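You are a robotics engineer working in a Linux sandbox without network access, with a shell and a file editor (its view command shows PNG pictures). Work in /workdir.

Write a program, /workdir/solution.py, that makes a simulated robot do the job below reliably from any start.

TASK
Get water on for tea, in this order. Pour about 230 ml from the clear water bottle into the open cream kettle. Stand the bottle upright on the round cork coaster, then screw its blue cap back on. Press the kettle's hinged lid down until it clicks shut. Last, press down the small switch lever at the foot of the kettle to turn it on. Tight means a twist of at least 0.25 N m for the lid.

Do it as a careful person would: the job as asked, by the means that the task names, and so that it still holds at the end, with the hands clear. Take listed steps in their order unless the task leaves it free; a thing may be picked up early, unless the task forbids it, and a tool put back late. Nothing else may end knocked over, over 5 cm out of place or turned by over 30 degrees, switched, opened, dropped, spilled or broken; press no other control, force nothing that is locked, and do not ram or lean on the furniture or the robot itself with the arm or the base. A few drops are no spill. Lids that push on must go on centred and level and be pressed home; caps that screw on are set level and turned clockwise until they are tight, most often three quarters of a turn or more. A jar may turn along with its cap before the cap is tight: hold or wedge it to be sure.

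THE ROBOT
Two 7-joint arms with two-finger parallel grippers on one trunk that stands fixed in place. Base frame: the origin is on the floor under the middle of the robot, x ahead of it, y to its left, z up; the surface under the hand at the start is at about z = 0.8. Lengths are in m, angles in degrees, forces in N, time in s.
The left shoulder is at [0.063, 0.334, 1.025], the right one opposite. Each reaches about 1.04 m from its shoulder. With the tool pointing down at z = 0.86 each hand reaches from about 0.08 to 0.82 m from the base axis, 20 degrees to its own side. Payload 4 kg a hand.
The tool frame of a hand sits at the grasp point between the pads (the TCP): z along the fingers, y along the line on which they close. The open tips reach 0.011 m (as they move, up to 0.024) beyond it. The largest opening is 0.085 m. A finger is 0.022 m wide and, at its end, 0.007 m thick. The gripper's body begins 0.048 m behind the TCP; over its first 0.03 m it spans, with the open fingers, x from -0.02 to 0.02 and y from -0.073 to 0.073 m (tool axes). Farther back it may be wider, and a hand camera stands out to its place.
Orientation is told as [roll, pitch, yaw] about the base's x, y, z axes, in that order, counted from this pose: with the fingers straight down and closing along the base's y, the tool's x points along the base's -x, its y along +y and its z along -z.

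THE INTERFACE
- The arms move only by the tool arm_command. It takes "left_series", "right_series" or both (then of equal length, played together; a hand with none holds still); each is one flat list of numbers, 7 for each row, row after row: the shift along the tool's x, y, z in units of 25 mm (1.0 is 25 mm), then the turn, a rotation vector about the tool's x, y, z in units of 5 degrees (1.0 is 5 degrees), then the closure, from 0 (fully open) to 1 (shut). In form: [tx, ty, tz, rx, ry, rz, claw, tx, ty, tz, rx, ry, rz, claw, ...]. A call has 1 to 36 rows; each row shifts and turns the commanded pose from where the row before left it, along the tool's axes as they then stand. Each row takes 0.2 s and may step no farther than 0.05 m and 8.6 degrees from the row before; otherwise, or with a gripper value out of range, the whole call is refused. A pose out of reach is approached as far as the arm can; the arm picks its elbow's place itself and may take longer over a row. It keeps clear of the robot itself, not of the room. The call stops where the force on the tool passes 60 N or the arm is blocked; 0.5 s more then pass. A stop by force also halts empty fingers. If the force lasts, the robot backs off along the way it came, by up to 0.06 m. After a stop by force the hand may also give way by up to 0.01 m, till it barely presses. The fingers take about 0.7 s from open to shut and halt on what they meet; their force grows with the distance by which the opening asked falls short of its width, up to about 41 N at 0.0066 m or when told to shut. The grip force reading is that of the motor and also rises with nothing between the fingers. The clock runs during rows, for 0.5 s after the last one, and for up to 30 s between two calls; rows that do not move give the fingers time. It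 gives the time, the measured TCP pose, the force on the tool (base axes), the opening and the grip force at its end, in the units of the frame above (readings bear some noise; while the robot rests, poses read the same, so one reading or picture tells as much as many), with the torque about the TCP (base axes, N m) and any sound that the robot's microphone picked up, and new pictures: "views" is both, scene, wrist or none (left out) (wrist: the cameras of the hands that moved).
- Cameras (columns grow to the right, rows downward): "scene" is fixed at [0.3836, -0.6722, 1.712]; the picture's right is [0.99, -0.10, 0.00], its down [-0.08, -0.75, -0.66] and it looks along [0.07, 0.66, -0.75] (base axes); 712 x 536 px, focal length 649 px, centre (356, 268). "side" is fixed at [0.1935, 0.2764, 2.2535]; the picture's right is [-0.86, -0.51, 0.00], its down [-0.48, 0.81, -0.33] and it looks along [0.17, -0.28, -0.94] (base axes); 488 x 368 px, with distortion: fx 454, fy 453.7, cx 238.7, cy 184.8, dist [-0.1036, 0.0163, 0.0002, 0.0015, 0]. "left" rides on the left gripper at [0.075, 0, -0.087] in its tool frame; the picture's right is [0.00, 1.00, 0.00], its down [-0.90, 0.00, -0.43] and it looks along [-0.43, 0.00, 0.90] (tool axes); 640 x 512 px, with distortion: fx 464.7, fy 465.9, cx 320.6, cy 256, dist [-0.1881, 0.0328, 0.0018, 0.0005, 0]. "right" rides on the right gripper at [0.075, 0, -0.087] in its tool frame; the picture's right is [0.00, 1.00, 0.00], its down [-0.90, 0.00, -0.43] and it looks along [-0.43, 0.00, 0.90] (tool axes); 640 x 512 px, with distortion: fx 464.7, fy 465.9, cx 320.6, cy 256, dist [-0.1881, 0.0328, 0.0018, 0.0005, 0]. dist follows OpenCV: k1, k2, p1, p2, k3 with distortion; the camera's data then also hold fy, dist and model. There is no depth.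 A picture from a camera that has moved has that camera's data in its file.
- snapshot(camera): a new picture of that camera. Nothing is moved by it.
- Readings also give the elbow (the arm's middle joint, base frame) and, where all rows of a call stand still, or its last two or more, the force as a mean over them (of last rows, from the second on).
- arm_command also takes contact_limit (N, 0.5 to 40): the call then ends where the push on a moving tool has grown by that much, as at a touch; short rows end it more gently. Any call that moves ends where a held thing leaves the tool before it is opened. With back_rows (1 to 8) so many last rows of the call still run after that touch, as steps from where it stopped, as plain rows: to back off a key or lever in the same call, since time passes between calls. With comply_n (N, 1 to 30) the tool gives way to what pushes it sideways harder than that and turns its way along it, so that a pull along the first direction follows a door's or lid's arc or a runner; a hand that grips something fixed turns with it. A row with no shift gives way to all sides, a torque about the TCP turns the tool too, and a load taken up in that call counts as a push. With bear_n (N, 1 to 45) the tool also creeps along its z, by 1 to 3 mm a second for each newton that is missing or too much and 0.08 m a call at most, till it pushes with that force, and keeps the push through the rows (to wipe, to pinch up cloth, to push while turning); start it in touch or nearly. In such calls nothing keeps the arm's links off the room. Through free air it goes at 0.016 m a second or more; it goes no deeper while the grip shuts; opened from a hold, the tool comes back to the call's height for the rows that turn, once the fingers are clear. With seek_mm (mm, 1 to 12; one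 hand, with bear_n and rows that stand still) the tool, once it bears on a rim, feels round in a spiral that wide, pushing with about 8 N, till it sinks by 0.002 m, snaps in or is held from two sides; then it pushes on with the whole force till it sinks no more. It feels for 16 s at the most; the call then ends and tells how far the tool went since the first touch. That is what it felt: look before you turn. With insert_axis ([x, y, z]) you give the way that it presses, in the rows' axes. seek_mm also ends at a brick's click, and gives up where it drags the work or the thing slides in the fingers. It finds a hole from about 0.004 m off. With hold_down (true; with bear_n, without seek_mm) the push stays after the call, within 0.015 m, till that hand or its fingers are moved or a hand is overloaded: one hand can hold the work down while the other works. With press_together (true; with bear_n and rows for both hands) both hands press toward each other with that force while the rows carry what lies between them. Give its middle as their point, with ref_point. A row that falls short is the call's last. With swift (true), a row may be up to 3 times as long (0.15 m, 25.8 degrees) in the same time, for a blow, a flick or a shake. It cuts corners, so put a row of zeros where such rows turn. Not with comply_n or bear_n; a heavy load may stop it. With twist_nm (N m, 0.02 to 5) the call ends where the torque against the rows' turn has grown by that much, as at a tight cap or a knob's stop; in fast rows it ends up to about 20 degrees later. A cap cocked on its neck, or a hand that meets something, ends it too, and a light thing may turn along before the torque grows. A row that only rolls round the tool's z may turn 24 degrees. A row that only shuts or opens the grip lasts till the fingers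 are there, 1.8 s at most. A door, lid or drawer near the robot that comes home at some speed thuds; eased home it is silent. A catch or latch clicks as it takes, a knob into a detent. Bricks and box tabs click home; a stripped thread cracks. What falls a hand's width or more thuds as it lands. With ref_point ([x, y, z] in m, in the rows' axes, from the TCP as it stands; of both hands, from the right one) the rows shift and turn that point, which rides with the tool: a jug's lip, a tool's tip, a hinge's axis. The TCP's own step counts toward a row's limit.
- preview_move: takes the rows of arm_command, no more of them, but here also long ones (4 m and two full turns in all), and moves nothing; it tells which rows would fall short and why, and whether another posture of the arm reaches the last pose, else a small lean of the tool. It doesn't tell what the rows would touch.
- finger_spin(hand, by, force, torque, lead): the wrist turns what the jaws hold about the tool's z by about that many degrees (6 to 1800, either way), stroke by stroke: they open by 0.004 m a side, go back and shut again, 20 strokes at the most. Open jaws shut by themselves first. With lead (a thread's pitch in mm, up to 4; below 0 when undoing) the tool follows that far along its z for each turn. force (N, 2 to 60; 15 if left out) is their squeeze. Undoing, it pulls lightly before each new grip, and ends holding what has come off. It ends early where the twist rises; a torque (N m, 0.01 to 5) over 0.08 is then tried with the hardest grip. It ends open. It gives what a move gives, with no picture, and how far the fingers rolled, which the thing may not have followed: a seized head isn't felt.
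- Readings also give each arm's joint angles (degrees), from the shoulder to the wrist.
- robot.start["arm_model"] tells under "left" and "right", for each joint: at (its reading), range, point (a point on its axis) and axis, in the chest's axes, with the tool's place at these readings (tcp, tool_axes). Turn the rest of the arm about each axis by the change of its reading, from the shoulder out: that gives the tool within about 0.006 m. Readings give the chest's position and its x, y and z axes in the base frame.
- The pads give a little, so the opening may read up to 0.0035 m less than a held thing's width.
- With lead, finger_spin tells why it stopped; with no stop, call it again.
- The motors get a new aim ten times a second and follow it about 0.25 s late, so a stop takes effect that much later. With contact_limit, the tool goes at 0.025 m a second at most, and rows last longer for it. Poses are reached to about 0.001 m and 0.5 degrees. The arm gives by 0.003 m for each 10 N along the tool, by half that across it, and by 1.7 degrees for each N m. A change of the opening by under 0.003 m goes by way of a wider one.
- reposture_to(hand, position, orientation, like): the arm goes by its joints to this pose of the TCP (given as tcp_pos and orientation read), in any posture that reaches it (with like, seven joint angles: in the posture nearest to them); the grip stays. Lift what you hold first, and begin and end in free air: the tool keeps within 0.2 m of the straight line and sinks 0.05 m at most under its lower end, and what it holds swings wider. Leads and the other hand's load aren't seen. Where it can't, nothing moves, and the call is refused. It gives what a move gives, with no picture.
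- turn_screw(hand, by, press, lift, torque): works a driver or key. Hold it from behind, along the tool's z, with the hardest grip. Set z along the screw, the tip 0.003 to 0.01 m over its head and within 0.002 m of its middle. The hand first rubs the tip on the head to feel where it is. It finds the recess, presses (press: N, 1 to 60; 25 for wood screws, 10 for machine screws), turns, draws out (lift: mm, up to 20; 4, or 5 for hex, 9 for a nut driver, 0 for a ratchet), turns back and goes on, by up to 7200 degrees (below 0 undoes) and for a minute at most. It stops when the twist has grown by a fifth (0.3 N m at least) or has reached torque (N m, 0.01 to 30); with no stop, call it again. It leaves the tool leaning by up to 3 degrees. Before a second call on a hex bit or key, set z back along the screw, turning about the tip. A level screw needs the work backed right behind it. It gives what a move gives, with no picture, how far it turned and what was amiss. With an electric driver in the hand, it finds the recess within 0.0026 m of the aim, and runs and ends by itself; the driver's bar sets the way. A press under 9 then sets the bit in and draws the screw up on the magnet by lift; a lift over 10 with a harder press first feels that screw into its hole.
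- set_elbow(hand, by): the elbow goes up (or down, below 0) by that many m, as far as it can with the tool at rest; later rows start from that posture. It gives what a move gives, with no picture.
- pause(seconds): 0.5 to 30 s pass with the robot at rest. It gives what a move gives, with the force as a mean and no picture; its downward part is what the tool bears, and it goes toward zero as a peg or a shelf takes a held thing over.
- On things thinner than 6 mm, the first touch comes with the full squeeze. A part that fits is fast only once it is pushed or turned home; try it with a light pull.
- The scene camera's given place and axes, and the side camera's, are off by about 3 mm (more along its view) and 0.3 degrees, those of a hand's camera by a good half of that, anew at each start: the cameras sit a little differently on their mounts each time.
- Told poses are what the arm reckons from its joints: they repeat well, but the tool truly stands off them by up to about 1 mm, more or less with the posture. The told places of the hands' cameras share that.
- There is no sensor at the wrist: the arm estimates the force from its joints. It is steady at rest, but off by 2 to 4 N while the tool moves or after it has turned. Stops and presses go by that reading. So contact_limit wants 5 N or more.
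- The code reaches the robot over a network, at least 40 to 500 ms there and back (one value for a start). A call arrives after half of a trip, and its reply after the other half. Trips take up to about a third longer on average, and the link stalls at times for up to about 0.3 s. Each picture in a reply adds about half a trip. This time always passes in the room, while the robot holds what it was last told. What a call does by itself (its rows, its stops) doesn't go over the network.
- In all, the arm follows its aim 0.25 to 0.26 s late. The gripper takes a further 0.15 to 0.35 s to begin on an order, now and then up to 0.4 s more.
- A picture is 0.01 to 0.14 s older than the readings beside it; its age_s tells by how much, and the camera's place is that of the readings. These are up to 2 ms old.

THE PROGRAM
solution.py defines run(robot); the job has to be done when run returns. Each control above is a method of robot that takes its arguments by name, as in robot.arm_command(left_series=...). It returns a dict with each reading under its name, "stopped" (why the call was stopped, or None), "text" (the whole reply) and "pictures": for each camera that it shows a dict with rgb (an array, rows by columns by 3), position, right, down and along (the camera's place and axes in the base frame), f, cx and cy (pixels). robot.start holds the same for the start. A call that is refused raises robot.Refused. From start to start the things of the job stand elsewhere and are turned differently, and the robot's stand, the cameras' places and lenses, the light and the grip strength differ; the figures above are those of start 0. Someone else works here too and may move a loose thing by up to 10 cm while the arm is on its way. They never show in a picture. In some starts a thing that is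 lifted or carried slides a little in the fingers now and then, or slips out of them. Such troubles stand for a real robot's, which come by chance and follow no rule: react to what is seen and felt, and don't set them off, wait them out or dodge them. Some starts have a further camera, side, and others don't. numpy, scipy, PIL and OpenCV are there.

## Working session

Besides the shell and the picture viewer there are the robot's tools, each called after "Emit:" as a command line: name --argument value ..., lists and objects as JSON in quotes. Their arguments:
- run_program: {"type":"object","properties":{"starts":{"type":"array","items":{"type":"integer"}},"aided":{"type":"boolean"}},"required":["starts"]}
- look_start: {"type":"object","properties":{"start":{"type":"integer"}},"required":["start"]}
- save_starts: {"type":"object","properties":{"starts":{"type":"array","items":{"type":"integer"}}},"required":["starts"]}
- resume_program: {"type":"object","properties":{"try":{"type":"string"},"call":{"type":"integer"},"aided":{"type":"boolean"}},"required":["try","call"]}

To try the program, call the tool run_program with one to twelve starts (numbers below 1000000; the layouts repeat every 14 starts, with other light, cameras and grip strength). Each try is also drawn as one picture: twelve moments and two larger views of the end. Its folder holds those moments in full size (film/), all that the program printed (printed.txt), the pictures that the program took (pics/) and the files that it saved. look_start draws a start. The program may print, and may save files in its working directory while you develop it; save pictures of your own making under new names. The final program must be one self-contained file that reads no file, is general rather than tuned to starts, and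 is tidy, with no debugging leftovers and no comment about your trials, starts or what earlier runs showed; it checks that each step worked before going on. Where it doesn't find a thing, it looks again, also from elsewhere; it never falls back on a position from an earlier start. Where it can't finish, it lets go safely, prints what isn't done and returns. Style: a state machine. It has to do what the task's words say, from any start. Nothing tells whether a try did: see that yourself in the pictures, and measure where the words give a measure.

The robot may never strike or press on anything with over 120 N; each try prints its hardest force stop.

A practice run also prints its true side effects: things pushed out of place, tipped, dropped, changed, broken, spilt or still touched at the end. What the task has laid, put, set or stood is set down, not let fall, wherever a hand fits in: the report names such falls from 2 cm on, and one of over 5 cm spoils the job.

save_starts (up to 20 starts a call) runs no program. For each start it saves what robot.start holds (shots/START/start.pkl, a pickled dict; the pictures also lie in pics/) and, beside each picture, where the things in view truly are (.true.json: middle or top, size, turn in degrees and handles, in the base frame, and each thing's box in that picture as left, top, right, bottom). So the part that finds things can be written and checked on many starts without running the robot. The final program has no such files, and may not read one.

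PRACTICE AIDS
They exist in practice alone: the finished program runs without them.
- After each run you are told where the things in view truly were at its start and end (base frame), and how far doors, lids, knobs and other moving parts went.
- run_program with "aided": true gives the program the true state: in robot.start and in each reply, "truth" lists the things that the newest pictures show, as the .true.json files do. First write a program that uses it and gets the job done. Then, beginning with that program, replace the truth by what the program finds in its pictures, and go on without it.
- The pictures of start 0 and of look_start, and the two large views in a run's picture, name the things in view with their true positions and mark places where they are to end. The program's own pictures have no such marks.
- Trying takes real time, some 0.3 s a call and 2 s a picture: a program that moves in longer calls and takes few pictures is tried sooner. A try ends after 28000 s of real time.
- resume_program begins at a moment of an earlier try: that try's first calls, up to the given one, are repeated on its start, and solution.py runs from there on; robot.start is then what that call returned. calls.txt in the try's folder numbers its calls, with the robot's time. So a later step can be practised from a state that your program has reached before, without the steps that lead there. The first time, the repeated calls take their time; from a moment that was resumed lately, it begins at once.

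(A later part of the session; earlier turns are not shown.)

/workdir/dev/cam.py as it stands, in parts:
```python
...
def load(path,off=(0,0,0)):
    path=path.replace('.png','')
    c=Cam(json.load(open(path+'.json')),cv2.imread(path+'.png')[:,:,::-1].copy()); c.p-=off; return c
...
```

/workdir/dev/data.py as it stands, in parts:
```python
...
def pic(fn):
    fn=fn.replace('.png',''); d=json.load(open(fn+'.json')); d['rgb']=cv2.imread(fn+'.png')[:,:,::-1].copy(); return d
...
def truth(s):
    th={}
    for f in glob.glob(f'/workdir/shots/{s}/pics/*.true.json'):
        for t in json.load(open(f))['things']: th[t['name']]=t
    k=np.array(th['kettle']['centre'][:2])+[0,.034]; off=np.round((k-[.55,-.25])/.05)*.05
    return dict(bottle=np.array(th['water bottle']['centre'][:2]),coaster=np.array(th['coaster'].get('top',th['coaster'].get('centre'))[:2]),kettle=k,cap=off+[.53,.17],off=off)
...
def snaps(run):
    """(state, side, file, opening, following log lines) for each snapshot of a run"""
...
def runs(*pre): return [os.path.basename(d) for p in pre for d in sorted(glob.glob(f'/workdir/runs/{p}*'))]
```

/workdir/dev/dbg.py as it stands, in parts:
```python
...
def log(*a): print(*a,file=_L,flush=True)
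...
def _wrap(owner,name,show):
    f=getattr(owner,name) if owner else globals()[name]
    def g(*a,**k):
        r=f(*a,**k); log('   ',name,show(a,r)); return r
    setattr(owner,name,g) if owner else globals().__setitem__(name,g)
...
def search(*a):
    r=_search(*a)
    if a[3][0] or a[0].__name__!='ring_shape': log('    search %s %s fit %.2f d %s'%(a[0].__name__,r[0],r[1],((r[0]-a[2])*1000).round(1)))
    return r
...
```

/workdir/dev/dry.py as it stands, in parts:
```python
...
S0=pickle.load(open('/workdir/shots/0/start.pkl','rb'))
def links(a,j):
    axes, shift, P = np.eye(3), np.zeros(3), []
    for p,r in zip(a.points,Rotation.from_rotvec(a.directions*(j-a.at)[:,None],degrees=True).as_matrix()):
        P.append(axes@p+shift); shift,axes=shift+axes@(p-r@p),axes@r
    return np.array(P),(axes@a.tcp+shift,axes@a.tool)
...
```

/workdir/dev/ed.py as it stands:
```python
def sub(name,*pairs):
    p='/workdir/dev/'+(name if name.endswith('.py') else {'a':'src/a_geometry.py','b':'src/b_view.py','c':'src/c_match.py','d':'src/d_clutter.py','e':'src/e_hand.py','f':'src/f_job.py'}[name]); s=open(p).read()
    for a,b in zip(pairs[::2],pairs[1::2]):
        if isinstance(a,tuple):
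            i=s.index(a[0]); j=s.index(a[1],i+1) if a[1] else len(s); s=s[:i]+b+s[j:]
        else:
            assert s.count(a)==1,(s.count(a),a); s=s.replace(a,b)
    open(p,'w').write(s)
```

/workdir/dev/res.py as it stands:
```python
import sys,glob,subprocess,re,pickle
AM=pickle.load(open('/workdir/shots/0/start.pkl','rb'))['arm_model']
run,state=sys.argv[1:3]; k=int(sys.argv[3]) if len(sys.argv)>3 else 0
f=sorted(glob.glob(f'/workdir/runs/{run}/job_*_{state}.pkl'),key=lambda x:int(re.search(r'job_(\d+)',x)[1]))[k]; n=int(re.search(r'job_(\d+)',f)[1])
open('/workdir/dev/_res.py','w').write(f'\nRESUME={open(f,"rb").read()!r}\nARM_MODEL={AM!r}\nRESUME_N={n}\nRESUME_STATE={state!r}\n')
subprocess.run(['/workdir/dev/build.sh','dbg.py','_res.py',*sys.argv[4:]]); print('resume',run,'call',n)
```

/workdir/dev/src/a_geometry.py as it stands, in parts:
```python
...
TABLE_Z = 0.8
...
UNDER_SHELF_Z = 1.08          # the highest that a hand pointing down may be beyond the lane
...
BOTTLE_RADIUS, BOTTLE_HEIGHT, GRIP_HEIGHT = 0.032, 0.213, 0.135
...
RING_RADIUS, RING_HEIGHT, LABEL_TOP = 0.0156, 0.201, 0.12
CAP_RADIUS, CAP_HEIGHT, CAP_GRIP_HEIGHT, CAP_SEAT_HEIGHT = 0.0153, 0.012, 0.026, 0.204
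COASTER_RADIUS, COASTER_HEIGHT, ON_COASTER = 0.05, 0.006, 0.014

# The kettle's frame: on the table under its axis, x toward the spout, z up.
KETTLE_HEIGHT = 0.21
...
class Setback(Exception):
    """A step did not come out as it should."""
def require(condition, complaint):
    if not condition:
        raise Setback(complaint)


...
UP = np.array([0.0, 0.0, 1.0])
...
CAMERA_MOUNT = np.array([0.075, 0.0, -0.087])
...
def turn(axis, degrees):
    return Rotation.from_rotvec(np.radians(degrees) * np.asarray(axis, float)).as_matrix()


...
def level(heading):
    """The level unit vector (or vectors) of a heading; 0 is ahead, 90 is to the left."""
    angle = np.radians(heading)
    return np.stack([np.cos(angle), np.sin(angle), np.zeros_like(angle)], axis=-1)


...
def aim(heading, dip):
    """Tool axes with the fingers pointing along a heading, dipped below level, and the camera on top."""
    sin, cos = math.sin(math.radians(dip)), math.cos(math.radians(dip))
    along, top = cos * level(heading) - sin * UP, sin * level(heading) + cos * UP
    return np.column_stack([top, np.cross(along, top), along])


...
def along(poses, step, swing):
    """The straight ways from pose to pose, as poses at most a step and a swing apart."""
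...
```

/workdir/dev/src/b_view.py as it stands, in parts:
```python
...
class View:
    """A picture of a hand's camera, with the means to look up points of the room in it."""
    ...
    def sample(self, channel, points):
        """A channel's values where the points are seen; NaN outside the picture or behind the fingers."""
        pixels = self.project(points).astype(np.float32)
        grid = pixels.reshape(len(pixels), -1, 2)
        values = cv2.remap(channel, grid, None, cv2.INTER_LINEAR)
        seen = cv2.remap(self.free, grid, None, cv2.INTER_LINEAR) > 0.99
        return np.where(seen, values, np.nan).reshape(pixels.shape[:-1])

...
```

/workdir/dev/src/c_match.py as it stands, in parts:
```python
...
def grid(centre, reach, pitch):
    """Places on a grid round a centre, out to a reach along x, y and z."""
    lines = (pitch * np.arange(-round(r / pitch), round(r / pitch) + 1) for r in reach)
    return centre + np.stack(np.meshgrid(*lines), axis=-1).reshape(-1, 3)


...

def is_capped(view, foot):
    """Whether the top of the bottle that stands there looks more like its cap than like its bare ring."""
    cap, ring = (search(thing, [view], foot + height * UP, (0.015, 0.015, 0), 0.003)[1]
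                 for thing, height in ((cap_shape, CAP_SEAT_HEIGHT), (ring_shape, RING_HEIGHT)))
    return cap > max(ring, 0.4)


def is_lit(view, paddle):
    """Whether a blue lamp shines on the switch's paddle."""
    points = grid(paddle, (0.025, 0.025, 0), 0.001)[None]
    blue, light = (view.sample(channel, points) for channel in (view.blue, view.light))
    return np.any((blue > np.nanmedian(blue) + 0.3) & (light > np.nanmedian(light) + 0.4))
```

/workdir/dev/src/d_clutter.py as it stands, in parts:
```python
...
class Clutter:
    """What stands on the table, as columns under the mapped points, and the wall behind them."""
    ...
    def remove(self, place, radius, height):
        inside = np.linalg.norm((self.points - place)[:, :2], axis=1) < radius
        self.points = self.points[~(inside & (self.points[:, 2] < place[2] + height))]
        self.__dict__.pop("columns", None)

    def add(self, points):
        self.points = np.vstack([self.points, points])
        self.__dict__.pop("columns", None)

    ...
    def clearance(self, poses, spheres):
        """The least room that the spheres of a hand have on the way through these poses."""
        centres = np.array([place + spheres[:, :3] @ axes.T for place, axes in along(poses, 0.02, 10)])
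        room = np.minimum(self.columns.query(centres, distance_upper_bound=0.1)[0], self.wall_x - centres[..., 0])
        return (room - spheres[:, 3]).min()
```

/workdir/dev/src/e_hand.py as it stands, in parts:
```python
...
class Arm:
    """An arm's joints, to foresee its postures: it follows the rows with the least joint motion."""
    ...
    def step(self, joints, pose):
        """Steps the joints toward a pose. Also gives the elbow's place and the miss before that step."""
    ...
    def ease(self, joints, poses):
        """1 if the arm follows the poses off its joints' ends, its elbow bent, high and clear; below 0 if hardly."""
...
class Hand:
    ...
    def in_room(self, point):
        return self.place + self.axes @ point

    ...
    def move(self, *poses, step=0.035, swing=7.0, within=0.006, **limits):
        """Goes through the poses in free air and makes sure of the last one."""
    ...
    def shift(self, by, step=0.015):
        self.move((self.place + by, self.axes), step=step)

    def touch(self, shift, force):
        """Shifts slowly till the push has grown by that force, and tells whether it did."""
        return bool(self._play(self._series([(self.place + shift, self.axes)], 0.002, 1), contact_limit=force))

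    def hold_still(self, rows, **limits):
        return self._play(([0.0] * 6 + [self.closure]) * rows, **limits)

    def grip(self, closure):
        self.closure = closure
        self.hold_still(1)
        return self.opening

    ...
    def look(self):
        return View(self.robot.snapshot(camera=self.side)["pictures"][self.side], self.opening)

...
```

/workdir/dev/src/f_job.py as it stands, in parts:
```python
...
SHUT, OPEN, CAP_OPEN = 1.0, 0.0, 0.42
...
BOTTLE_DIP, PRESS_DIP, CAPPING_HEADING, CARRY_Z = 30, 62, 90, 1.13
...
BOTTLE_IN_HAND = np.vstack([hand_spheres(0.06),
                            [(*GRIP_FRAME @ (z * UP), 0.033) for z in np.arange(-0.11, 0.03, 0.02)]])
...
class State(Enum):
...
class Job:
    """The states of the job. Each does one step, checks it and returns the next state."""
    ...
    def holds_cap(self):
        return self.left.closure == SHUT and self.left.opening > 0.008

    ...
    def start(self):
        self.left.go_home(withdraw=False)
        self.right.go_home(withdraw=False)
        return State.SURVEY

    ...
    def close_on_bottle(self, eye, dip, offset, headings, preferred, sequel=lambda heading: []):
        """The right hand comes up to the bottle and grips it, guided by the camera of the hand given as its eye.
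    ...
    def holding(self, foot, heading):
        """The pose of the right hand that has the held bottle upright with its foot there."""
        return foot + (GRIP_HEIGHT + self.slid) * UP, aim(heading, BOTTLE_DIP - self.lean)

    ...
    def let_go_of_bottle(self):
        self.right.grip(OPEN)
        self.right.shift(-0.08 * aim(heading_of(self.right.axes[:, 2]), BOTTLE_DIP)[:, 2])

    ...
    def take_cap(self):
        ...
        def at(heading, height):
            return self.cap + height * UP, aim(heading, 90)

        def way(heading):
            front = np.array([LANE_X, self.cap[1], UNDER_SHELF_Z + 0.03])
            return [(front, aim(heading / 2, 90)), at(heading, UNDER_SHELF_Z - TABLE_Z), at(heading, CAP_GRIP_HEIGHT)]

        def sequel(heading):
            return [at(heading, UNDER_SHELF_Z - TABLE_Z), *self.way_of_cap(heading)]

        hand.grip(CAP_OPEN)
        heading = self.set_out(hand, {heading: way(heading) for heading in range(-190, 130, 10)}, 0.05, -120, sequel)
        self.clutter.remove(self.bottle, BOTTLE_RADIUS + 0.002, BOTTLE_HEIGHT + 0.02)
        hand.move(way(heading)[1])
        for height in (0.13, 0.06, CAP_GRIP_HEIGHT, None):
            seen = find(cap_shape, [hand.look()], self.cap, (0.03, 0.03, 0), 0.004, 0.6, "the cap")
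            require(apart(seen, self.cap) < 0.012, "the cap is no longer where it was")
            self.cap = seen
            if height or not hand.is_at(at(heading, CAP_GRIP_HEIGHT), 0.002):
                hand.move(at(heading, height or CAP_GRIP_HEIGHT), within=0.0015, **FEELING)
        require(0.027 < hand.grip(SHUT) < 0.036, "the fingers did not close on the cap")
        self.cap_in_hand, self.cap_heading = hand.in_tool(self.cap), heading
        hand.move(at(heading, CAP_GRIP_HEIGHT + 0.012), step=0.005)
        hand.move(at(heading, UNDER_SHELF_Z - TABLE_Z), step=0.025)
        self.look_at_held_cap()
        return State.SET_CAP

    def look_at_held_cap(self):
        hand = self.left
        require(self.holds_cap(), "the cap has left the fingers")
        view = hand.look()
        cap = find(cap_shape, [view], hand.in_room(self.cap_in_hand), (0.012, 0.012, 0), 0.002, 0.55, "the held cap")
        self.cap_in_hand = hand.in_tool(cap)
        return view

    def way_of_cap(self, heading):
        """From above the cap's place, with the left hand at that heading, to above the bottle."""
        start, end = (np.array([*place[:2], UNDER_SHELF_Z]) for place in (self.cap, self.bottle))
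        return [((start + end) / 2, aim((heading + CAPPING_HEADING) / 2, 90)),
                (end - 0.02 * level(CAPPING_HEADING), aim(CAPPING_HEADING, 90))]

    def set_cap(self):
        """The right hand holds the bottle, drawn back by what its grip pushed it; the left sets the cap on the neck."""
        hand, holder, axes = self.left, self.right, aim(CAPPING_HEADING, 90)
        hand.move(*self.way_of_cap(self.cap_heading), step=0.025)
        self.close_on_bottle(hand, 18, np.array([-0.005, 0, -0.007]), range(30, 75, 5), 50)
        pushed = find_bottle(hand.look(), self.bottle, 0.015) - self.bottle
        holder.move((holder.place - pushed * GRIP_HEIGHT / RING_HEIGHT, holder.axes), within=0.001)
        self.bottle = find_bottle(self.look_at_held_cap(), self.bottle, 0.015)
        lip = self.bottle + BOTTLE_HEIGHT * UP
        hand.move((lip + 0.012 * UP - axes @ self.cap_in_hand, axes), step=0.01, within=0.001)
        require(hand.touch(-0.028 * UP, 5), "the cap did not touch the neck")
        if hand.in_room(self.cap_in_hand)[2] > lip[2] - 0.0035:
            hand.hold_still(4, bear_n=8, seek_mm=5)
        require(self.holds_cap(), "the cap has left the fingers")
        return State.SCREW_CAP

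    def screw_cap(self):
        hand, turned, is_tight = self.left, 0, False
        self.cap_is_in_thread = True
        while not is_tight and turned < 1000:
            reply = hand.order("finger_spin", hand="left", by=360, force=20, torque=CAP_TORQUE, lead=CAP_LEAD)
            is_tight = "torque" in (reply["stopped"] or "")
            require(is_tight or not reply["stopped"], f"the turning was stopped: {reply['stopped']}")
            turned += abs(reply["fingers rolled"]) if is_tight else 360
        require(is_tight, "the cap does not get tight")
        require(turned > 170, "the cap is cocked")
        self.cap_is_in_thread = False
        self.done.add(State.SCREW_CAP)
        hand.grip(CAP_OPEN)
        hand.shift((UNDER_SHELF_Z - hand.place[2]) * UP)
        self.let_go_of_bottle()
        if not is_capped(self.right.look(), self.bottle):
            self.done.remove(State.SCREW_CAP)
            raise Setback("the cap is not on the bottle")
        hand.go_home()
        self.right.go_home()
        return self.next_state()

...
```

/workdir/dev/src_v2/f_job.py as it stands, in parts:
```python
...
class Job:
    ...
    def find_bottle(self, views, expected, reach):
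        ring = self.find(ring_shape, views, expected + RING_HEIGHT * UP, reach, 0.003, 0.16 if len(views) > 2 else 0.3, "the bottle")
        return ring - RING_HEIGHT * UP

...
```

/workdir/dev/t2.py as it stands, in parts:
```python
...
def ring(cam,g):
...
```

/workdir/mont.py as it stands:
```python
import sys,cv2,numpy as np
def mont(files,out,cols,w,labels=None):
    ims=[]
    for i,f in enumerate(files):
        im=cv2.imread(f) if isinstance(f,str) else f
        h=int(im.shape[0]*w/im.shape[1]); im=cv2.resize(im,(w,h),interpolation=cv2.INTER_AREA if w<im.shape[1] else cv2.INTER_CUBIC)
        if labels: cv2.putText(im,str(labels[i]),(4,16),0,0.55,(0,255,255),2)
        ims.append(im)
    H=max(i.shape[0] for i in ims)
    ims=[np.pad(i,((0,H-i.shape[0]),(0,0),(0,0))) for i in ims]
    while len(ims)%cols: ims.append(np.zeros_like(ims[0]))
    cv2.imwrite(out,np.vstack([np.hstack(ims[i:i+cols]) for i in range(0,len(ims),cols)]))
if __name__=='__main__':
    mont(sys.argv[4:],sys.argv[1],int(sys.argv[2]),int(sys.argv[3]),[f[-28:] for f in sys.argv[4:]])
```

```bash
cd /workdir/dev && cat t43.py; cat dry.py | head -80; for s in 0 1 2 3 4 5 6 7 8 9 10 11 12 13; do python3 -c "
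from data import *
t=truth($s); print($s,t['off'],t['bottle'],t['coaster'])"; done
```

```text
from data import *
from dry import links,S0
for r in ['021_start38','021_start40','021_start41','021_start48','021_start49','020_start29','020_start30','020_start31','020_start33']:
    f=sorted(glob.glob(f'/workdir/runs/{r}/job_*_pour.pkl'))[0]
    d=pickle.load(open(f,'rb')); C=Clutter(d['clutter']); J=Job.__new__(Job); J.__dict__.update(d); J.clutter=C; J.lean=J.slid=0
    L=open(f'/workdir/runs/{r}/log.txt').read(); m=re.findall(r'q (\[.*?\])',L[:L.index('== pour')])[-1]; q=np.array(eval(m),float); A=Arm(S0,'right'); pose=links(A,q)[1]
    o=r[4:]+str(d['kettle'][:2].round(2))
    for sl in(-35,-25,-15,-5):
        way=J.pouring(sl,0,20,45,65,80,92); j=q; m=180
        for p in along([pose,*way],.02,4):
            j=A.step(A.step(j,p)[0],p)[0]; m=min(m,j[3])
        o+=' | %3.0f ease %.1f q4 %.0f'%(C.clearance(way,BOTTLE_IN_HAND)*1000,A.ease(q,[pose,*way]),m)
    print(o)
"""kinematic dry run with faked perception"""
from data import *
import random
S0=pickle.load(open('/workdir/shots/0/start.pkl','rb'))
def links(a,j):
    axes, shift, P = np.eye(3), np.zeros(3), []
    for p,r in zip(a.points,Rotation.from_rotvec(a.directions*(j-a.at)[:,None],degrees=True).as_matrix()):
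        P.append(axes@p+shift); shift,axes=shift+axes@(p-r@p),axes@r
    return np.array(P),(axes@a.tcp+shift,axes@a.tool)
def balls(a,j):
    P,(p,R)=links(a,j); h=hand_spheres(.06)
    return np.vstack([np.c_[p+h[:,:3]@R.T,h[:,3]],np.c_[np.linspace(P[1],P[3],8),[.06]*8],np.c_[np.linspace(P[3],P[5],7),[.055]*7]])
class R:
    class Refused(Exception): pass
    def __init__(s,off):
        s.start=S0; s.off=off; s.arm={h:Arm(S0,h) for h in('left','right')}; s.q={h:np.array(S0[h+'_joint angles']) for h in s.arm}; s.w={h:.085 for h in s.arm}; s.job=None; s.stat={}; s.last=None
    def reply(s,stopped=None,text=''):
        s.t=getattr(s,'t',0)+2; r={'stopped':stopped,'text':text,'fingers rolled':270,'clock':s.t}
        for h in s.arm:
            p,A=links(s.arm[h],s.q[h])[1]; r[h+'_tcp_pos']=p; r[h+'_orientation']=Rotation.from_matrix(A@FINGERS_DOWN).as_euler('xyz',degrees=True); r[h+'_joint angles']=s.q[h]; r[h+'_gripper_width']=s.w[h]
        return r
    def watch(s,h):
        B={k:balls(s.arm[k],s.q[k]) for k in s.arm}; b=B[h]; j=s.q[h]; rg=s.arm[h].range
        shelf=np.hypot(np.maximum(.545+s.off[0]-b[:,0],0),np.maximum(1.465-b[:,2],0))-b[:,3]
        v=dict(arms=(np.linalg.norm(B['left'][:,None,:3]-B['right'][None,:,:3],axis=2)-B['left'][:,None,3]-B['right'][None,:,3]).min()*1000+5,shelf=shelf.min()*1000-5,wall=((b[:,1]-b[:,3]).min()+.78-s.off[1])*1000-50,
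               mast=(apart(links(s.arm[h],j)[0][3],MAST)-.16)*1000,elbow=(links(s.arm[h],j)[0][3][2]-1.1)*1000,joint=min((j-rg[:,0]).min(),(rg[:,1]-j).min())-2)
        for k,x in v.items():
            if x<0: key=(s.state,h[0],k); s.stat[key]=min(s.stat.get(key,0),round(x))
    def arm_command(s,left_series=None,right_series=None,**kw):
        h='left' if left_series else 'right'; rows=np.reshape(left_series or right_series,(-1,7)); a=s.arm[h]; p,A=links(a,s.q[h])[1]
        stop=None
        if 'contact_limit' in kw and kw['contact_limit']!=12: rows=rows[:0 if s.last=='touch' else max(len(rows)-(10 if s.w[h]>.05 else 4),0)]; stop='touch'
        s.last=stop; s.pressed=s.pressed or (stop and s.state=='shut_lid')
        for r in rows:
            assert np.linalg.norm(r[:3])<=2 and np.linalg.norm(r[3:6])<=1.72
            new=(p+A@r[:3]*.025,A@turn(r[3:6],5))
            for m in along([(p,A),new],.012,2.5)[1:]: s.q[h]=a.step(a.step(s.q[h],m)[0],m)[0]
            p,A=new; s.watch(h)
            w=.085*(1-r[6])
            if r[6]==1: w=.0315 if h=='left' else .06 if s.state in('take_bottle','pour','stand_bottle','set_cap','screw_cap','recover') else 0
            s.w[h]=w
        return s.reply(stop,'heard: click')
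    def reposture_to(s,hand,position,orientation,like):
        a=s.arm[hand]; pose=(np.array(position),Rotation.from_euler('xyz',orientation,degrees=True).as_matrix()@FINGERS_DOWN); j=np.array(like,float)
        for i in range(30): j=a.step(j,pose)[0]
        s.q[hand]=j; s.watch(hand); s.notes.append(s.state[:6]+hand[0]) if like!=list(map(float,HOME_POSTURE)) else 0; return s.reply()
    def pause(s,seconds): return s.reply()
    def set_elbow(s,**k): return s.reply()
    def finger_spin(s,**k): return s.reply('torque')
class NoView:
    def in_frame(s,*a): return s
Hand.look=lambda s:NoView()
def dry(n,move=None,rng=None):
    T=truth(n); true={k:np.array([*T[k],.8]) for k in('bottle','coaster','kettle','cap')}; r=R(T['off']); r.notes=[]
    pts=np.load(f'/workdir/dev/cloud_{n}.npy'); cl=Clutter(pts); cl.remove(true['bottle'],.048,.24); cl.remove(true['cap'],.028,.05); pts=cl.points
    if move:
        while 1:
            c=true[move]+level(rng.uniform(0,360))*rng.uniform(.04,.1); rad={'bottle':.032,'coaster':.05,'cap':.016}[move]
            if .318+T['off'][0]+rad<c[0]<.746+T['off'][0]-rad and np.linalg.norm((pts-c)[:,:2],axis=1).min()>rad+.01 and all(apart(c,true[k])>rad+.05 for k in true if k!=move): true[move]=c; break
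    import data; g=vars(data); g['map_clutter']=lambda sw:pts; g['find_kettle']=lambda *a:(true['kettle'],90,not(r.state=='shut_lid' and r.w['right']>0 and r.pressed)); r.pressed=False; g['is_capped']=lambda *a:True; lit=iter([False,True]); g['is_lit']=lambda *a:next(lit)
    def fake(thing,views,centre,reach,margin,axes=None):
        if reach==TABLE_REACH: return {'ring_shape':true['bottle']+RING_HEIGHT*UP,'cap_shape':true['cap'],'coaster_shape':true['coaster']}[thing.__name__].copy(),1
        if thing.__name__=='water_shape': return centre+(-.009 if r.state=='take_bottle' else 0)*UP,1
        return np.array(centre),1
    g['search']=fake; g['spot']=lambda t,*a:true[a[-1][4:]].copy(); g['find_held_ring']=lambda v:np.array([0,.066])
    job=Job(r); st=State.START; keys=[]
    so=job.set_out; job.set_out=lambda *a,**k:keys.append(so(*a,**k)) or keys[-1]
    t=time.time()
    try:
        while st: r.state=st.value; st=getattr(job,st.value)()
    except Setback as e: print('  SETBACK',st.value,e)
    print(n,move and (move,(true[move][:2]-T['off']).round(2).tolist()) or '',keys,r.notes,{'/'.join(k):v for k,v in r.stat.items()},round(time.time()-t))
if __name__=='__main__':
    for n in map(int,sys.argv[2:]): dry(n,None if sys.argv[1]=='-' else sys.argv[1],random.Random(n+int(os.environ.get('SEED',0))))
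0 [0. 0.] [ 0.716 -0.034] [0.428 0.259]
1 [0.1  0.05] [0.773 0.127] [0.476 0.31 ]
2 [0.   0.05] [0.669 0.131] [0.408 0.293]
3 [0.1 0. ] [0.701 0.12 ] [0.525 0.263]
4 [0.05 0.05] [0.702 0.113] [0.447 0.356]
5 [0.1 0.1] [0.802 0.168] [0.583 0.396]
6 [0.05 0.05] [0.741 0.116] [0.443 0.304]
7 [0. 0.] [ 0.697 -0.008] [0.466 0.32 ]
8 [0.05 0.05] [0.705 0.111] [0.449 0.269]
9 [0.1 0. ] [0.793 0.023] [0.529 0.286]
10 [0.1  0.05] [0.812 0.177] [0.598 0.355]
11 [0. 0.] [ 0.696 -0.037] [0.444 0.284]
12 [0.  0.1] [0.61  0.206] [0.43  0.398]
13 [0.05 0.  ] [0.745 0.015] [0.499 0.287]
```

```bash
cd /workdir/dev && cat > t45.py <<'E'
from data import *
from dry import links,S0
A=Arm(S0,'right')
def pouring(J,slant,tilts,b0,h0,g0):
    heading, poses = J.kettle_heading - 180 + slant, []
    for tilt in tilts:
        place, axes = J.holding(-BOTTLE_HEIGHT * UP, heading + np.interp(tilt, [0, 45], [g0, 90]))
        back = np.interp(tilt, [0, 45, 65], [b0, 0.06, 0.018])
        height = KETTLE_HEIGHT + np.interp(tilt, [0, 45, 70, 88], [h0, 0.165, 0.12, 0.1])
        tipped = turn(level(heading + 90), tilt)
        poses.append((J.kettle - back * level(heading) + height * UP + tipped @ place, tipped @ axes))
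    return poses
for r in ['022_start47','022_start43','022_start38','020_start33','022_start45','022_start56']:
    f=sorted(glob.glob(f'/workdir/runs/{r}/job_*_take_bottle.pkl'),key=lambda x:int(re.search(r'job_(\d+)',x)[1]))[-1]
    d=pickle.load(open(f,'rb')); C=Clutter(d['clutter']); J=Job.__new__(Job); J.__dict__.update(d); J.clutter=C; J.lean=J.slid=0
    L=open(f'/workdir/runs/{r}/log.txt').read(); m=re.findall(r'q (\[.*?\])',L[:re.search('== (pour|stand)',L).start()])[-1]; q=np.array(eval(m),float); pose=links(A,q)[1]
    for b0,h0,g0 in((.17,.2,75),(.15,.2,75),(.14,.21,75)):
      o=r[4:]+str(d['kettle'][:2].round(2))+f' {d["kettle_heading"]:.0f} {b0} {g0}'
      for sl in(-35,-25,-15,-5):
        way=pouring(J,sl,(0,20,45,65,80,92),b0,h0,g0); j=q; m=180; mm=0; qs=[]
        for a,b in zip([pose,*way],way):
          for p in along([a,b],.02,4):
            j,_,miss=A.step(A.step(j,p)[0],p); m=min(m,j[3]); mm=max(mm,miss)
          qs.append(round(j[3]))
        o+=' | %3.0f e %.1f %s'%(C.clearance(way,BOTTLE_IN_HAND)*1000,A.ease(q,[pose,*way]),' '.join(map(str,qs)))
      print(o)
E
python3 t45.py
```

```text
start47[ 0.65 -0.15] 88 0.17 75 |  19 e -1.8 6 43 84 100 104 105 |  16 e -1.3 -11 -60 -93 -108 -112 -113 |  14 e 1.0 42 73 102 114 117 119 |   5 e 1.0 62 85 108 118 121 122
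start47[ 0.65 -0.15] 88 0.15 75 |  19 e -0.5 10 47 84 100 104 105 |  16 e 0.4 22 63 94 108 111 113 |  14 e 1.0 49 76 102 114 117 119 |   5 e 1.0 67 87 108 118 121 122
start47[ 0.65 -0.15] 88 0.14 75 |  19 e -1.5 -13 -48 -84 -100 -103 -105 |  16 e 0.6 26 64 94 108 111 113 |  14 e 1.0 51 76 102 114 117 119 |   5 e 1.0 68 87 108 118 121 122
start43[ 0.65 -0.2 ] 90 0.17 75 |  18 e -1.4 12 58 93 108 111 113 |  18 e -1.7 39 72 101 115 118 119 |  18 e -1.1 59 84 108 120 123 124 |  21 e -1.3 75 94 113 122 125 126
start43[ 0.65 -0.2 ] 90 0.15 75 |  18 e -1.4 16 61 93 108 111 113 |  18 e -1.7 46 74 101 115 118 119 |  18 e -1.1 64 86 108 120 123 124 |  21 e -1.3 79 95 113 122 125 126
start43[ 0.65 -0.2 ] 90 0.14 75 |  18 e -1.4 22 62 93 108 111 113 |  18 e -1.7 48 75 101 115 118 119 |  18 e -1.1 65 86 108 120 123 124 |  21 e -1.3 79 95 113 122 125 126
start38[ 0.65 -0.2 ] 88 0.17 75 |  20 e -1.6 13 -55 -91 -106 -110 -111 |  18 e 0.9 34 70 100 114 117 118 |  12 e 1.0 56 82 107 119 122 123 |   3 e 1.0 72 92 112 122 124 126
start38[ 0.65 -0.2 ] 88 0.15 75 |  20 e -2.4 -1 -58 -91 -106 -110 -111 |  18 e 1.0 42 72 100 114 117 118 |  12 e 1.0 61 84 107 119 122 123 |   3 e 1.0 76 94 112 121 124 126
start38[ 0.65 -0.2 ] 88 0.14 75 |  20 e -0.2 12 60 91 107 110 111 |  18 e 1.0 44 73 100 114 117 118 |  12 e 1.0 62 84 107 119 122 123 |   3 e 1.0 77 94 112 121 124 126
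start33[ 0.65 -0.15] 90 0.17 75 |  18 e -1.0 7 47 87 103 106 107 |  15 e 0.1 17 64 96 110 113 115 |  10 e 1.0 48 77 104 116 119 120 |   1 e 1.0 66 88 109 119 122 123
start33[ 0.65 -0.15] 90 0.15 75 |  18 e -1.7 -4 -51 -86 -102 -105 -106 |  15 e 0.8 31 66 96 110 113 115 |  10 e 1.0 54 79 104 116 119 120 |   1 e 1.0 70 89 109 119 122 123
start33[ 0.65 -0.15] 90 0.14 75 |  18 e -0.3 12 52 87 103 106 107 |  15 e 0.9 34 67 96 110 113 115 |  10 e 1.0 55 79 104 116 119 120 |   1 e 1.0 71 90 109 119 122 123
start45[ 0.65 -0.25] 90 0.17 75 |  16 e 0.5 26 67 99 113 116 117 |  16 e 1.0 51 79 106 119 122 123 |  17 e 1.0 68 90 112 122 125 127 |  21 e 1.0 83 99 116 123 126 127
start45[ 0.65 -0.25] 90 0.15 75 |  16 e 1.0 36 69 99 113 116 117 |  16 e 1.0 57 81 106 119 122 123 |  17 e 1.0 73 92 112 122 125 127 |  21 e 1.0 86 100 116 123 126 127
start45[ 0.65 -0.25] 90 0.14 75 |  16 e 1.0 39 70 99 113 116 117 |  16 e 1.0 58 82 106 119 122 123 |  17 e 1.0 74 92 112 122 125 127 |  21 e 1.0 86 100 116 123 126 127
start56[ 0.55 -0.25] 88 0.17 75 |  22 e 1.0 54 83 112 126 130 131 |  22 e 0.7 69 93 119 132 136 138 |  24 e 0.2 82 102 125 137 141 143 |  19 e -0.0 94 111 130 140 144 145
start56[ 0.55 -0.25] 88 0.15 75 |  22 e 1.0 60 85 112 126 130 131 |  22 e 0.7 74 95 119 132 136 138 |  24 e 0.2 86 104 125 137 141 143 |  19 e -0.0 97 112 130 140 144 145
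start56[ 0.55 -0.25] 88 0.14 75 |  22 e 1.0 62 85 112 126 130 131 |  22 e 0.7 75 95 119 132 136 138 |  24 e 0.2 87 104 125 137 141 143 |  19 e -0.0 97 112 130 140 144 145
```

```bash
cd /workdir/dev && cp -r src src_v4 && python3 - <<'E'
from ed import sub
sub('f',
'''        heading, poses = self.kettle_heading - 180 + slant, []
        for tilt in tilts:
''','''        poses = []
        for tilt in tilts:
            heading = self.kettle_heading - 180 + np.interp(tilt, [0, 45], [-15, slant])
''')
E
cat > t46.py <<'E'
from data import *
from dry import links,S0
A=Arm(S0,'right')
for r in ['022_start47','022_start38','020_start33','020_start29','022_start45','022_start56','022_start39','022_start49','022_start50','022_start51','022_start55','022_start58','021_start40']:
    f=sorted(glob.glob(f'/workdir/runs/{r}/job_*_take_bottle.pkl'),key=lambda x:int(re.search(r'job_(\d+)',x)[1]))[-1]
    d=pickle.load(open(f,'rb')); C=Clutter(d['clutter']); J=Job.__new__(Job); J.__dict__.update(d); J.clutter=C; J.lean=J.slid=0
    L=open(f'/workdir/runs/{r}/log.txt').read(); m=re.findall(r'q (\[.*?\])',L[:re.search('== (pour|stand)',L).start()])[-1]; q=np.array(eval(m),float); pose=links(A,q)[1]
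    o=r[4:]+str(d['kettle'][:2].round(2))+f' {d["kettle_heading"]:.0f}'
    for sl in(-35,-25,-15,-5):
        way=J.pouring(sl,0,20,45,65,80,92); j=q; qs=[]
        for a,b in zip([pose,*way],way):
          for p in along([a,b],.02,4): j,_,miss=A.step(A.step(j,p)[0],p)
          qs.append(round(j[3]))
        o+=' | %3.0f e %.1f %s'%(C.clearance(way,BOTTLE_IN_HAND)*1000,A.ease(q,[pose,*way]),' '.join(map(str,qs[:3]+qs[-1:])))
    print(o)
E
python3 t46.py; cd ..; grep -h -A3 '^== pour' runs/022*/log.txt | grep -v '^[0-9=-]' ; grep -h 'kettle_rim\|wait tilt\|water_shape\|look_at_held_bottle' runs/022*/log.txt | cut -c1-110
```

```text
start47[ 0.65 -0.15] 88 |  19 e 1.0 42 62 84 105 |  16 e 1.0 42 68 94 113 |  14 e 1.0 42 73 102 119 |   5 e 1.0 42 79 108 122
start38[ 0.65 -0.2 ] 88 |  20 e 1.0 56 71 91 111 |  18 e 1.0 56 77 100 118 |  12 e 1.0 56 82 107 123 |   3 e 1.0 56 87 112 126
start33[ 0.65 -0.15] 90 |  18 e 1.0 48 65 87 107 |  15 e 1.0 48 71 96 115 |  10 e 1.0 48 77 104 120 |   1 e 1.0 48 82 109 123
start29[ 0.65 -0.2 ] 88 |  14 e 1.0 55 70 90 110 |  15 e 1.0 55 76 99 117 |  12 e 1.0 55 81 106 122 |   4 e 1.0 55 86 111 125
start45[ 0.65 -0.25] 90 |  16 e 1.0 68 80 98 117 |  16 e 1.0 68 85 106 123 |  17 e 1.0 68 90 112 127 |  21 e 1.0 68 94 116 127
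start56[ 0.55 -0.25] 88 |  22 e 1.0 82 94 111 131 |  22 e 0.7 82 98 119 138 |  24 e 0.2 82 102 125 143 |  19 e -0.0 82 106 130 145
start39[ 0.55 -0.25] 88 |  23 e 1.0 82 94 111 131 |  23 e 0.7 82 98 119 138 |  25 e 0.2 82 102 125 143 |  19 e -0.0 82 106 130 145
start49[ 0.55 -0.25] 88 |  15 e 1.0 81 93 111 131 |  14 e 0.8 81 98 118 137 |  18 e 0.3 81 102 124 142 |  10 e 0.0 81 105 129 145
start50[ 0.6 -0.2] 90 |  18 e 1.0 68 82 101 120 |  18 e 1.0 68 86 109 127 |  21 e 1.0 68 91 115 132 |  23 e 1.0 68 95 121 135
start51[ 0.65 -0.25] 90 |  18 e 1.0 69 81 99 118 |  18 e 1.0 69 86 106 123 |  19 e 1.0 69 90 112 127 |  22 e 1.0 69 95 116 128
start55[ 0.6  -0.25] 90 |  18 e 1.0 77 88 106 125 |  15 e 1.0 77 93 113 131 |  15 e 1.0 77 97 119 135 |  18 e 0.9 77 101 123 136
start58[ 0.55 -0.2 ] 90 |  17 e 1.0 75 88 107 127 |  21 e 1.0 75 93 115 134 |  23 e 0.5 75 97 121 140 |  17 e 0.2 75 101 127 143
start40[ 0.55 -0.15] 88 |  18 e 1.0 63 78 98 119 |  18 e 1.0 63 83 107 127 |  19 e 1.0 63 88 115 133 |  23 e 0.7 63 92 121 138
    ranked [(-25, 18), (-35, 20), (-15, 12), (-5, 3)]
    carrying_way (-25, np.float64(0.93))
    ranked [(-25, 23), (-35, 23), (-15, 25), (-5, 19)]
    carrying_way (-25, np.float64(0.72))
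    ranked [(-25, 16), (-35, 16), (-15, 17), (-5, 21)]
    carrying_way (-25, 1.0)
    ranked [(-35, 14), (-25, 8), (-15, 2), (-5, -3)]
    carrying_way (-25, 1.0)
    ranked [(-25, 15), (-35, 15), (-15, 13), (-5, 4)]
    carrying_way (-25, np.float64(0.65))
    ranked [(-25, 18), (-35, 18), (-15, 21), (-5, 23)]
    carrying_way (-25, 1.0)
    ranked [(-25, 18), (-35, 18), (-15, 19), (-5, 22)]
    carrying_way (-25, 1.0)
    ranked [(-25, 15), (-35, 18), (-15, 15), (-5, 18)]
    carrying_way (-25, 1.0)
    ranked [(-25, 22), (-35, 22), (-15, 24), (-5, 19)]
    carrying_way (-25, np.float64(0.72))
    ranked [(-25, 21), (-35, 17), (-15, 23), (-5, 17)]
    carrying_way (-25, 1.0)
    search water_shape [0.     0.     0.1416] fit 0.60 d [ 0.   0.  -8.4]
    look_at_held_bottle (0.0, 0.0, array([ 1.6455,  0.    , 62.841 ]))
    look_at_held_bottle (0.0, 0.0, array([ 0.   ,  0.   , 66.225]))
    search kettle_rim [ 0.6499 -0.206   0.8   ] fit 0.61 d [-1.1 -5.2  0. ]
    wait tilt 88.91
    wait tilt 0.22
    look_at_held_bottle (0.0, 0.0, array([ 0.    ,  0.    , 66.4125]))
    search water_shape [ 0.0039 -0.0002 -0.0744] fit 0.75 d [ 3.9 -0.2 -2. ]
    search water_shape [0.     0.     0.1415] fit 0.48 d [ 0.   0.  -8.5]
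    look_at_held_bottle (0.0, 0.0, array([ 3.3168,  0.    , 63.2881]))
    look_at_held_bottle (0.0, 0.0, array([ 4.7939,  0.    , 60.9116]))
    search kettle_rim [ 0.5496 -0.2565  0.8   ] fit 0.61 d [-1.9 -2.2  0. ]
    wait tilt 88.46
    wait tilt 0.36
    look_at_held_bottle (0.0, 0.0, array([ 4.8144,  0.    , 61.1733]))
    search water_shape [ 0.0082 -0.0018 -0.0843] fit 0.63 d [  8.2  -1.8 -11.7]
    search water_shape [0.     0.     0.1421] fit 0.66 d [ 0.   0.  -7.9]
    look_at_held_bottle (0.0, 0.0, array([ 1.729 ,  0.    , 66.0274]))
    search water_shape [0.     0.     0.1404] fit 0.66 d [ 0.   0.  -9.6]
    look_at_held_bottle (0.0, 0.0, array([ 0.    ,  0.    , 66.4875]))
    look_at_held_bottle (0.0, 0.0, array([ 0.    ,  0.    , 67.2625]))
    search kettle_rim [ 0.6495 -0.2598  0.8   ] fit 0.61 d [-1.9 -8.2  0. ]
    wait tilt 89.08
    wait tilt 0.50
    look_at_held_bottle (0.0, 0.0, array([ 1.7244,  0.    , 65.8524]))
    search water_shape [ 0.0017 -0.0003 -0.0726] fit 0.86 d [ 1.7 -0.3  1. ]
    search water_shape [0.     0.     0.1402] fit 0.61 d [ 0.   0.  -9.8]
    look_at_held_bottle (-6.0, 6.0, array([-3.0878,  0.    , 58.9191]))
    search water_shape [0.     0.     0.1409] fit 0.62 d [ 0.   0.  -9.1]
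    look_at_held_bottle (0.0, 0.0, array([ 4.8792,  0.    , 61.9958]))
    look_at_held_bottle (0.0, 0.0, array([ 4.8458,  0.    , 61.5721]))
    search kettle_rim [ 0.6236 -0.1734  0.8   ] fit 0.23 d [1.9 6.4 0. ]
    search water_shape [0.     0.     0.1412] fit 0.64 d [ 0.   0.  -8.8]
    look_at_held_bottle (0.0, 7.8, array([-3.1794,  0.    , 60.6667]))
    look_at_held_bottle (0.0, 7.2, array([-4.8125,  0.    , 61.1484]))
    search kettle_rim [ 0.5483 -0.2564  0.8   ] fit 0.61 d [-3.  -5.9  0. ]
    wait tilt 88.62
    wait tilt 0.22
    look_at_held_bottle (0.0, 0.0, array([-5.0537,  0.    , 64.2139]))
    search water_shape [ 0.0042  0.     -0.0759] fit 0.75 d [ 4.2  0.  -3.1]
    search water_shape [0.     0.     0.1406] fit 0.63 d [ 0.   0.  -9.4]
    look_at_held_bottle (0.0, 0.0, array([-1.8052,  0.    , 68.9389]))
    look_at_held_bottle (0.0, 0.0, array([-1.7552,  0.    , 67.027 ]))
    search kettle_rim [ 0.5994 -0.2082  0.8   ] fit 0.61 d [ 1.2 -8.2  0. ]
    wait tilt 88.93
    wait tilt 0.32
    look_at_held_bottle (0.0, 0.0, array([ 0. ,  0. , 66.4]))
    search water_shape [ 0.0009  0.0005 -0.0715] fit 0.92 d [0.9 0.5 1.9]
    search water_shape [0.     0.     0.1411] fit 0.56 d [ 0.   0.  -8.9]
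    look_at_held_bottle (0.0, 0.0, array([ 1.6622,  0.    , 63.4782]))
    look_at_held_bottle (0.0, 0.0, array([ 1.6603,  0.    , 63.4033]))
    search kettle_rim [ 0.6505 -0.2586  0.8   ] fit 0.61 d [ 1.9 -6.3  0. ]
    wait tilt 88.98
    wait tilt 0.41
    look_at_held_bottle (0.0, 0.0, array([ 1.6501,  0.    , 63.0159]))
    search water_shape [ 0.0034 -0.0011 -0.076 ] fit 0.63 d [ 3.4 -1.1 -3.1]
    search water_shape [0.    0.    0.142] fit 0.63 d [ 0.  0. -8.]
    look_at_held_bottle (0.0, 0.0, array([ 1.7257,  0.    , 65.9024]))
    look_at_held_bottle (0.0, 0.0, array([ 1.6897,  0.    , 64.5279]))
    search kettle_rim [ 0.6016 -0.2595  0.8   ] fit 0.61 d [-1.1 -8.6  0. ]
    wait tilt 88.73
    wait tilt 0.21
    look_at_held_bottle (0.0, 0.0, array([ 1.6946,  0.    , 64.7153]))
    search water_shape [ 0.004   0.0001 -0.0728] fit 0.75 d [ 4.   0.1 -0.7]
    search water_shape [0.     0.     0.1418] fit 0.56 d [ 0.   0.  -8.2]
    look_at_held_bottle (0.0, 0.0, array([ 3.2847,  0.    , 62.6765]))
    look_at_held_bottle (0.0, 0.0, array([ 3.2991,  0.    , 62.9511]))
    search kettle_rim [ 0.5522 -0.2562  0.8   ] fit 0.61 d [-0.3 -4.5  0. ]
    wait tilt 88.88
    wait tilt 0.05
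    look_at_held_bottle (0.0, 0.0, array([ 3.2945,  0.    , 62.8637]))
    search water_shape [ 0.005  -0.001  -0.0748] fit 0.70 d [ 5.  -1.  -2.4]
    search water_shape [0.     0.     0.1412] fit 0.51 d [ 0.   0.  -8.8]
    look_at_held_bottle (0.0, 0.0, array([ 3.2717,  0.    , 62.4268]))
    look_at_held_bottle (0.0, 0.0, array([ 1.6305,  0.    , 62.2662]))
    search kettle_rim [ 0.5507 -0.2039  0.8   ] fit 0.61 d [ 1.1 -5.2  0. ]
    wait tilt 88.92
    wait tilt 0.11
    look_at_held_bottle (0.0, 0.0, array([ 1.6505,  0.    , 63.0284]))
    search water_shape [ 0.0037  0.0001 -0.0761] fit 0.70 d [ 3.7  0.1 -3.3]
```

```bash
cd /workdir/dev && python3 - <<'E'
from ed import sub
sub('f',
'''        hand.move(at(heading, UNDER_SHELF_Z - TABLE_Z), step=0.025)
        self.look_at_held_cap()
        return State.SET_CAP
''','''        hand.move(at(heading, UNDER_SHELF_Z - TABLE_Z), step=0.025)
        require(self.holds_cap(), "the cap did not come along")
        return State.SET_CAP
''',
('''    def set_cap(self):''','''    def screw_cap(self):'''),
'''    def hold_bottle(self):
        """The right hand grips the standing bottle and draws it back by what that grip pushed it."""
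        hand, eye = self.right, self.left
        self.close_on_bottle(eye, 18, np.array([-0.005, 0, -0.007]), range(30, 75, 5), 50)
        pushed = find_bottle(eye.look(), self.bottle, 0.015) - self.bottle
        hand.move((hand.place - pushed * GRIP_HEIGHT / RING_HEIGHT, hand.axes), within=0.001)

    def lower_cap(self, place):
        """Lowers the held cap toward a place till it touches, and tells how far above that it then seems to be."""
        hand, axes = self.left, aim(CAPPING_HEADING, 90)
        hand.move((place + 0.012 * UP - axes @ self.cap_in_hand, axes), step=0.01, within=0.001)
        require(hand.touch(-0.028 * UP, 5), "the cap did not touch the neck")
        return hand.in_room(self.cap_in_hand)[2] - place[2]

    def set_cap(self):
        """A picture gives only the line of sight to the held cap. A touch on the lip, off its middle, gives the rest."""
        hand = self.left
        hand.move(*self.way_of_cap(self.cap_heading), step=0.025)
        self.hold_bottle()
        self.bottle = find_bottle(self.look_at_held_cap(), self.bottle, 0.015)
        lip, sight = self.bottle + BOTTLE_HEIGHT * UP, self.cap_in_hand - CAMERA_MOUNT
        slid = self.lower_cap(lip + 0.008 * level(CAPPING_HEADING))
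        self.cap_in_hand += sight * slid / sight[2]
        if self.lower_cap(lip) > -CAP_SINKS:
            hand.hold_still(4, bear_n=8, seek_mm=5)
        require(self.holds_cap(), "the cap has left the fingers")
        require(hand.in_room(self.cap_in_hand)[2] < lip[2] - CAP_SINKS, "the cap has not sunk over the neck")
        if abs(slid) > 0.0025:
            hand.grip(CAP_OPEN)
            hand.shift(-slid * UP)
            require(hand.grip(SHUT) > 0.027 and hand.touch(-0.006 * UP, 5), "the cap is not on the neck")
        return State.SCREW_CAP

''',
'''        self.done.add(State.SCREW_CAP)
        hand.grip(CAP_OPEN)
        hand.shift((UNDER_SHELF_Z - hand.place[2]) * UP)
        self.let_go_of_bottle()
        if not is_capped(self.right.look(), self.bottle):
            self.done.remove(State.SCREW_CAP)
            raise Setback("the cap is not on the bottle")
''','''        hand.grip(CAP_OPEN)
        hand.shift((UNDER_SHELF_Z - hand.place[2]) * UP)
        require(is_capped(hand.look(), self.bottle), "the cap is not on the bottle")
        self.done.add(State.SCREW_CAP)
        self.let_go_of_bottle()
''')
sub('a','''CAP_RADIUS, CAP_HEIGHT, CAP_GRIP_HEIGHT, CAP_SEAT_HEIGHT = 0.0153, 0.012, 0.026, 0.204
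''','''CAP_RADIUS, CAP_HEIGHT, CAP_GRIP_HEIGHT, CAP_SEAT_HEIGHT = 0.0153, 0.012, 0.026, 0.204
CAP_SINKS = 0.004   # at least, from lying on the lip to sitting on the thread
''')
sub('c',('def is_capped','def is_lit'),'''def is_capped(view, foot):
    """Whether the bottle that stands there is blue all over its top, where a bare neck has only its ring."""
    cap, fit = search(cap_shape, [view], foot + CAP_SEAT_HEIGHT * UP, (0.009, 0.009, 0), 0.003)
    top = view.sample(view.blue, grid(cap + CAP_HEIGHT * UP, (0.008, 0.008, 0), 0.001)[None])
    return fit > 0.4 and np.nanpercentile(top, 30) > np.median(view.blue) + 0.4


''')
E
sed -n '/def hold_bottle/,/# ---- the kettle/p' src/f_job.py | head -80 | tail -35
cat > t47.py <<'E'
from data import *
B=[];Cc=[]
for run in runs('020','021','022'):
    for s in snaps(run):
        if s['state']!='set_cap' or 'look_at_held_cap' not in s['after']: continue
        v=View(pic(s['file']),s['w'])
        P={k:np.array([float(x) for x in re.search(k+r' \[(.*?)\]',s['after'])[1].split()]) for k in('ring_shape','cap_shape')}
        for L,c in((B,P['ring_shape']+.003*UP),(Cc,P['cap_shape'])):
            cap,fit=search(cap_shape,[v],c,(.009,.009,0),.003)
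            top=v.sample(v.blue,grid(cap+CAP_HEIGHT*UP,(.008,.008,0),.001)[None])
            L.append((fit,np.nanpercentile(top,30)-np.median(v.blue)))
for L in(B,Cc): print(np.sort(np.array(L),axis=0)[[0,1,len(L)//2,-2,-1]].T)
E
python3 t47.py
```

```text
        self.bottle = find_bottle(self.look_at_held_cap(), self.bottle, 0.015)
        lip, sight = self.bottle + BOTTLE_HEIGHT * UP, self.cap_in_hand - CAMERA_MOUNT
        slid = self.lower_cap(lip + 0.008 * level(CAPPING_HEADING))
        self.cap_in_hand += sight * slid / sight[2]
        if self.lower_cap(lip) > -CAP_SINKS:
            hand.hold_still(4, bear_n=8, seek_mm=5)
        require(self.holds_cap(), "the cap has left the fingers")
        require(hand.in_room(self.cap_in_hand)[2] < lip[2] - CAP_SINKS, "the cap has not sunk over the neck")
        if abs(slid) > 0.0025:
            hand.grip(CAP_OPEN)
            hand.shift(-slid * UP)
            require(hand.grip(SHUT) > 0.027 and hand.touch(-0.006 * UP, 5), "the cap is not on the neck")
        return State.SCREW_CAP

    def screw_cap(self):
        hand, turned, is_tight = self.left, 0, False
        self.cap_is_in_thread = True
        while not is_tight and turned < 1000:
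            reply = hand.order("finger_spin", hand="left", by=360, force=20, torque=CAP_TORQUE, lead=CAP_LEAD)
            is_tight = "torque" in (reply["stopped"] or "")
            require(is_tight or not reply["stopped"], f"the turning was stopped: {reply['stopped']}")
            turned += abs(reply["fingers rolled"]) if is_tight else 360
        require(is_tight, "the cap does not get tight")
        require(turned > 170, "the cap is cocked")
        self.cap_is_in_thread = False
        hand.grip(CAP_OPEN)
        hand.shift((UNDER_SHELF_Z - hand.place[2]) * UP)
        require(is_capped(hand.look(), self.bottle), "the cap is not on the bottle")
        self.done.add(State.SCREW_CAP)
        self.let_go_of_bottle()
        hand.go_home()
        self.right.go_home()
        return self.next_state()

    # ---- the kettle
[[ 0.1645  0.1743  0.2928  0.3973  0.4077]
 [-0.1064 -0.066  -0.0355  0.0031  0.0106]]
[[0.783  0.8036 0.8929 0.8929 0.9821]
 [0.6758 0.6926 0.7756 0.8883 0.9215]]
```

```bash
cd /workdir/dev && sed -i 's/np.median(view.blue) + 0.4$/np.median(view.blue) + 0.25/' src/c_match.py && grep -n 'np.median(view.blue)' src/c_match.py && cat >> dbg.py <<'E'
_wrap(Job,'lower_cap',lambda a,r:round(r*1000,1))
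E
cat > x_stop.py <<'E'
Job.shut_lid=lambda s:None
E
python3 res.py 022_start46 set_cap 0 x_stop.py
```

```text
201:    return fit > 0.4 and np.nanpercentile(top, 30) > np.median(view.blue) + 0.25
resume 022_start46 call 100
```

Emit:
resume_program --try "022_start46" --call 100 --aided true

```text
start 46: the program ran to its end; ended at 322 s after 36 calls; force stops 0; side effects: none; picture: runs/023_start46/film.png
truly, at the start (base frame, m): water bottle middle [0.702, 0.113, 0.906], turned -32.0 degrees; kettle middle [0.6, -0.234, 0.914], turned -90.0 degrees; coaster top [0.447, 0.356, 0.806], turned -84.0 degrees; kettle lid middle [0.6, -0.255, 1.072], turned to 82.0 degrees (shut 0.0, open 82.0); kettle switch middle [0.503, -0.258, 0.838], turned to 0.0 degrees (shut 0.0, open 14.0); tumbler middle [0.48, 0.15, 0.846], turned -90.0 degrees; spray bottle trigger middle [0.67, 0.317, 1.025], turned to -0.0 degrees (shut 0.0, open 20.0); mug middle [0.49, 0.01, 0.847], turned -120.0 degrees; teaspoon middle [0.435, -0.1, 0.807], turned -85.0 degrees; lid middle [0.63, 0.01, 0.907], turned -90.0 degrees
truly, at the end (base frame, m): water bottle middle [0.445, 0.35, 0.912], turned 6.0 degrees; kettle middle [0.6, -0.234, 0.914], turned -90.0 degrees; coaster top [0.448, 0.356, 0.806], turned -84.0 degrees; kettle lid middle [0.6, -0.255, 1.072], turned to 82.0 degrees (shut 0.0, open 82.0); kettle switch middle [0.503, -0.258, 0.838], turned to 0.0 degrees (shut 0.0, open 14.0); lid middle [0.445, 0.35, 1.016], turned -153.0 degrees; dish cloth middle [0.571, 0.589, 0.801], its own corners [[0.41, 0.742, 0.801], [0.418, 0.439, 0.802], [0.722, 0.442, 0.801], [0.714, 0.744, 0.803]], 100% lying open
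truly, parts that move: kettle lid turns from 0 (shut) to 82 (open) degrees: 82 at the start, 82 to 82 on the way, 82 at the end; kettle switch turns from 0 (shut) to 14 (open) degrees: 0 at the start, 0 to 0 on the way, 0 at the end; spray bottle trigger turns from 0 (shut) to 20 (open) degrees: -0 at the start, -0 to -0 on the way, -0 at the end; top sideboard drawer slides from 0 (shut) to 308 (open) mm: 0 at the start, 0 to 0 on the way, 0 at the end
```

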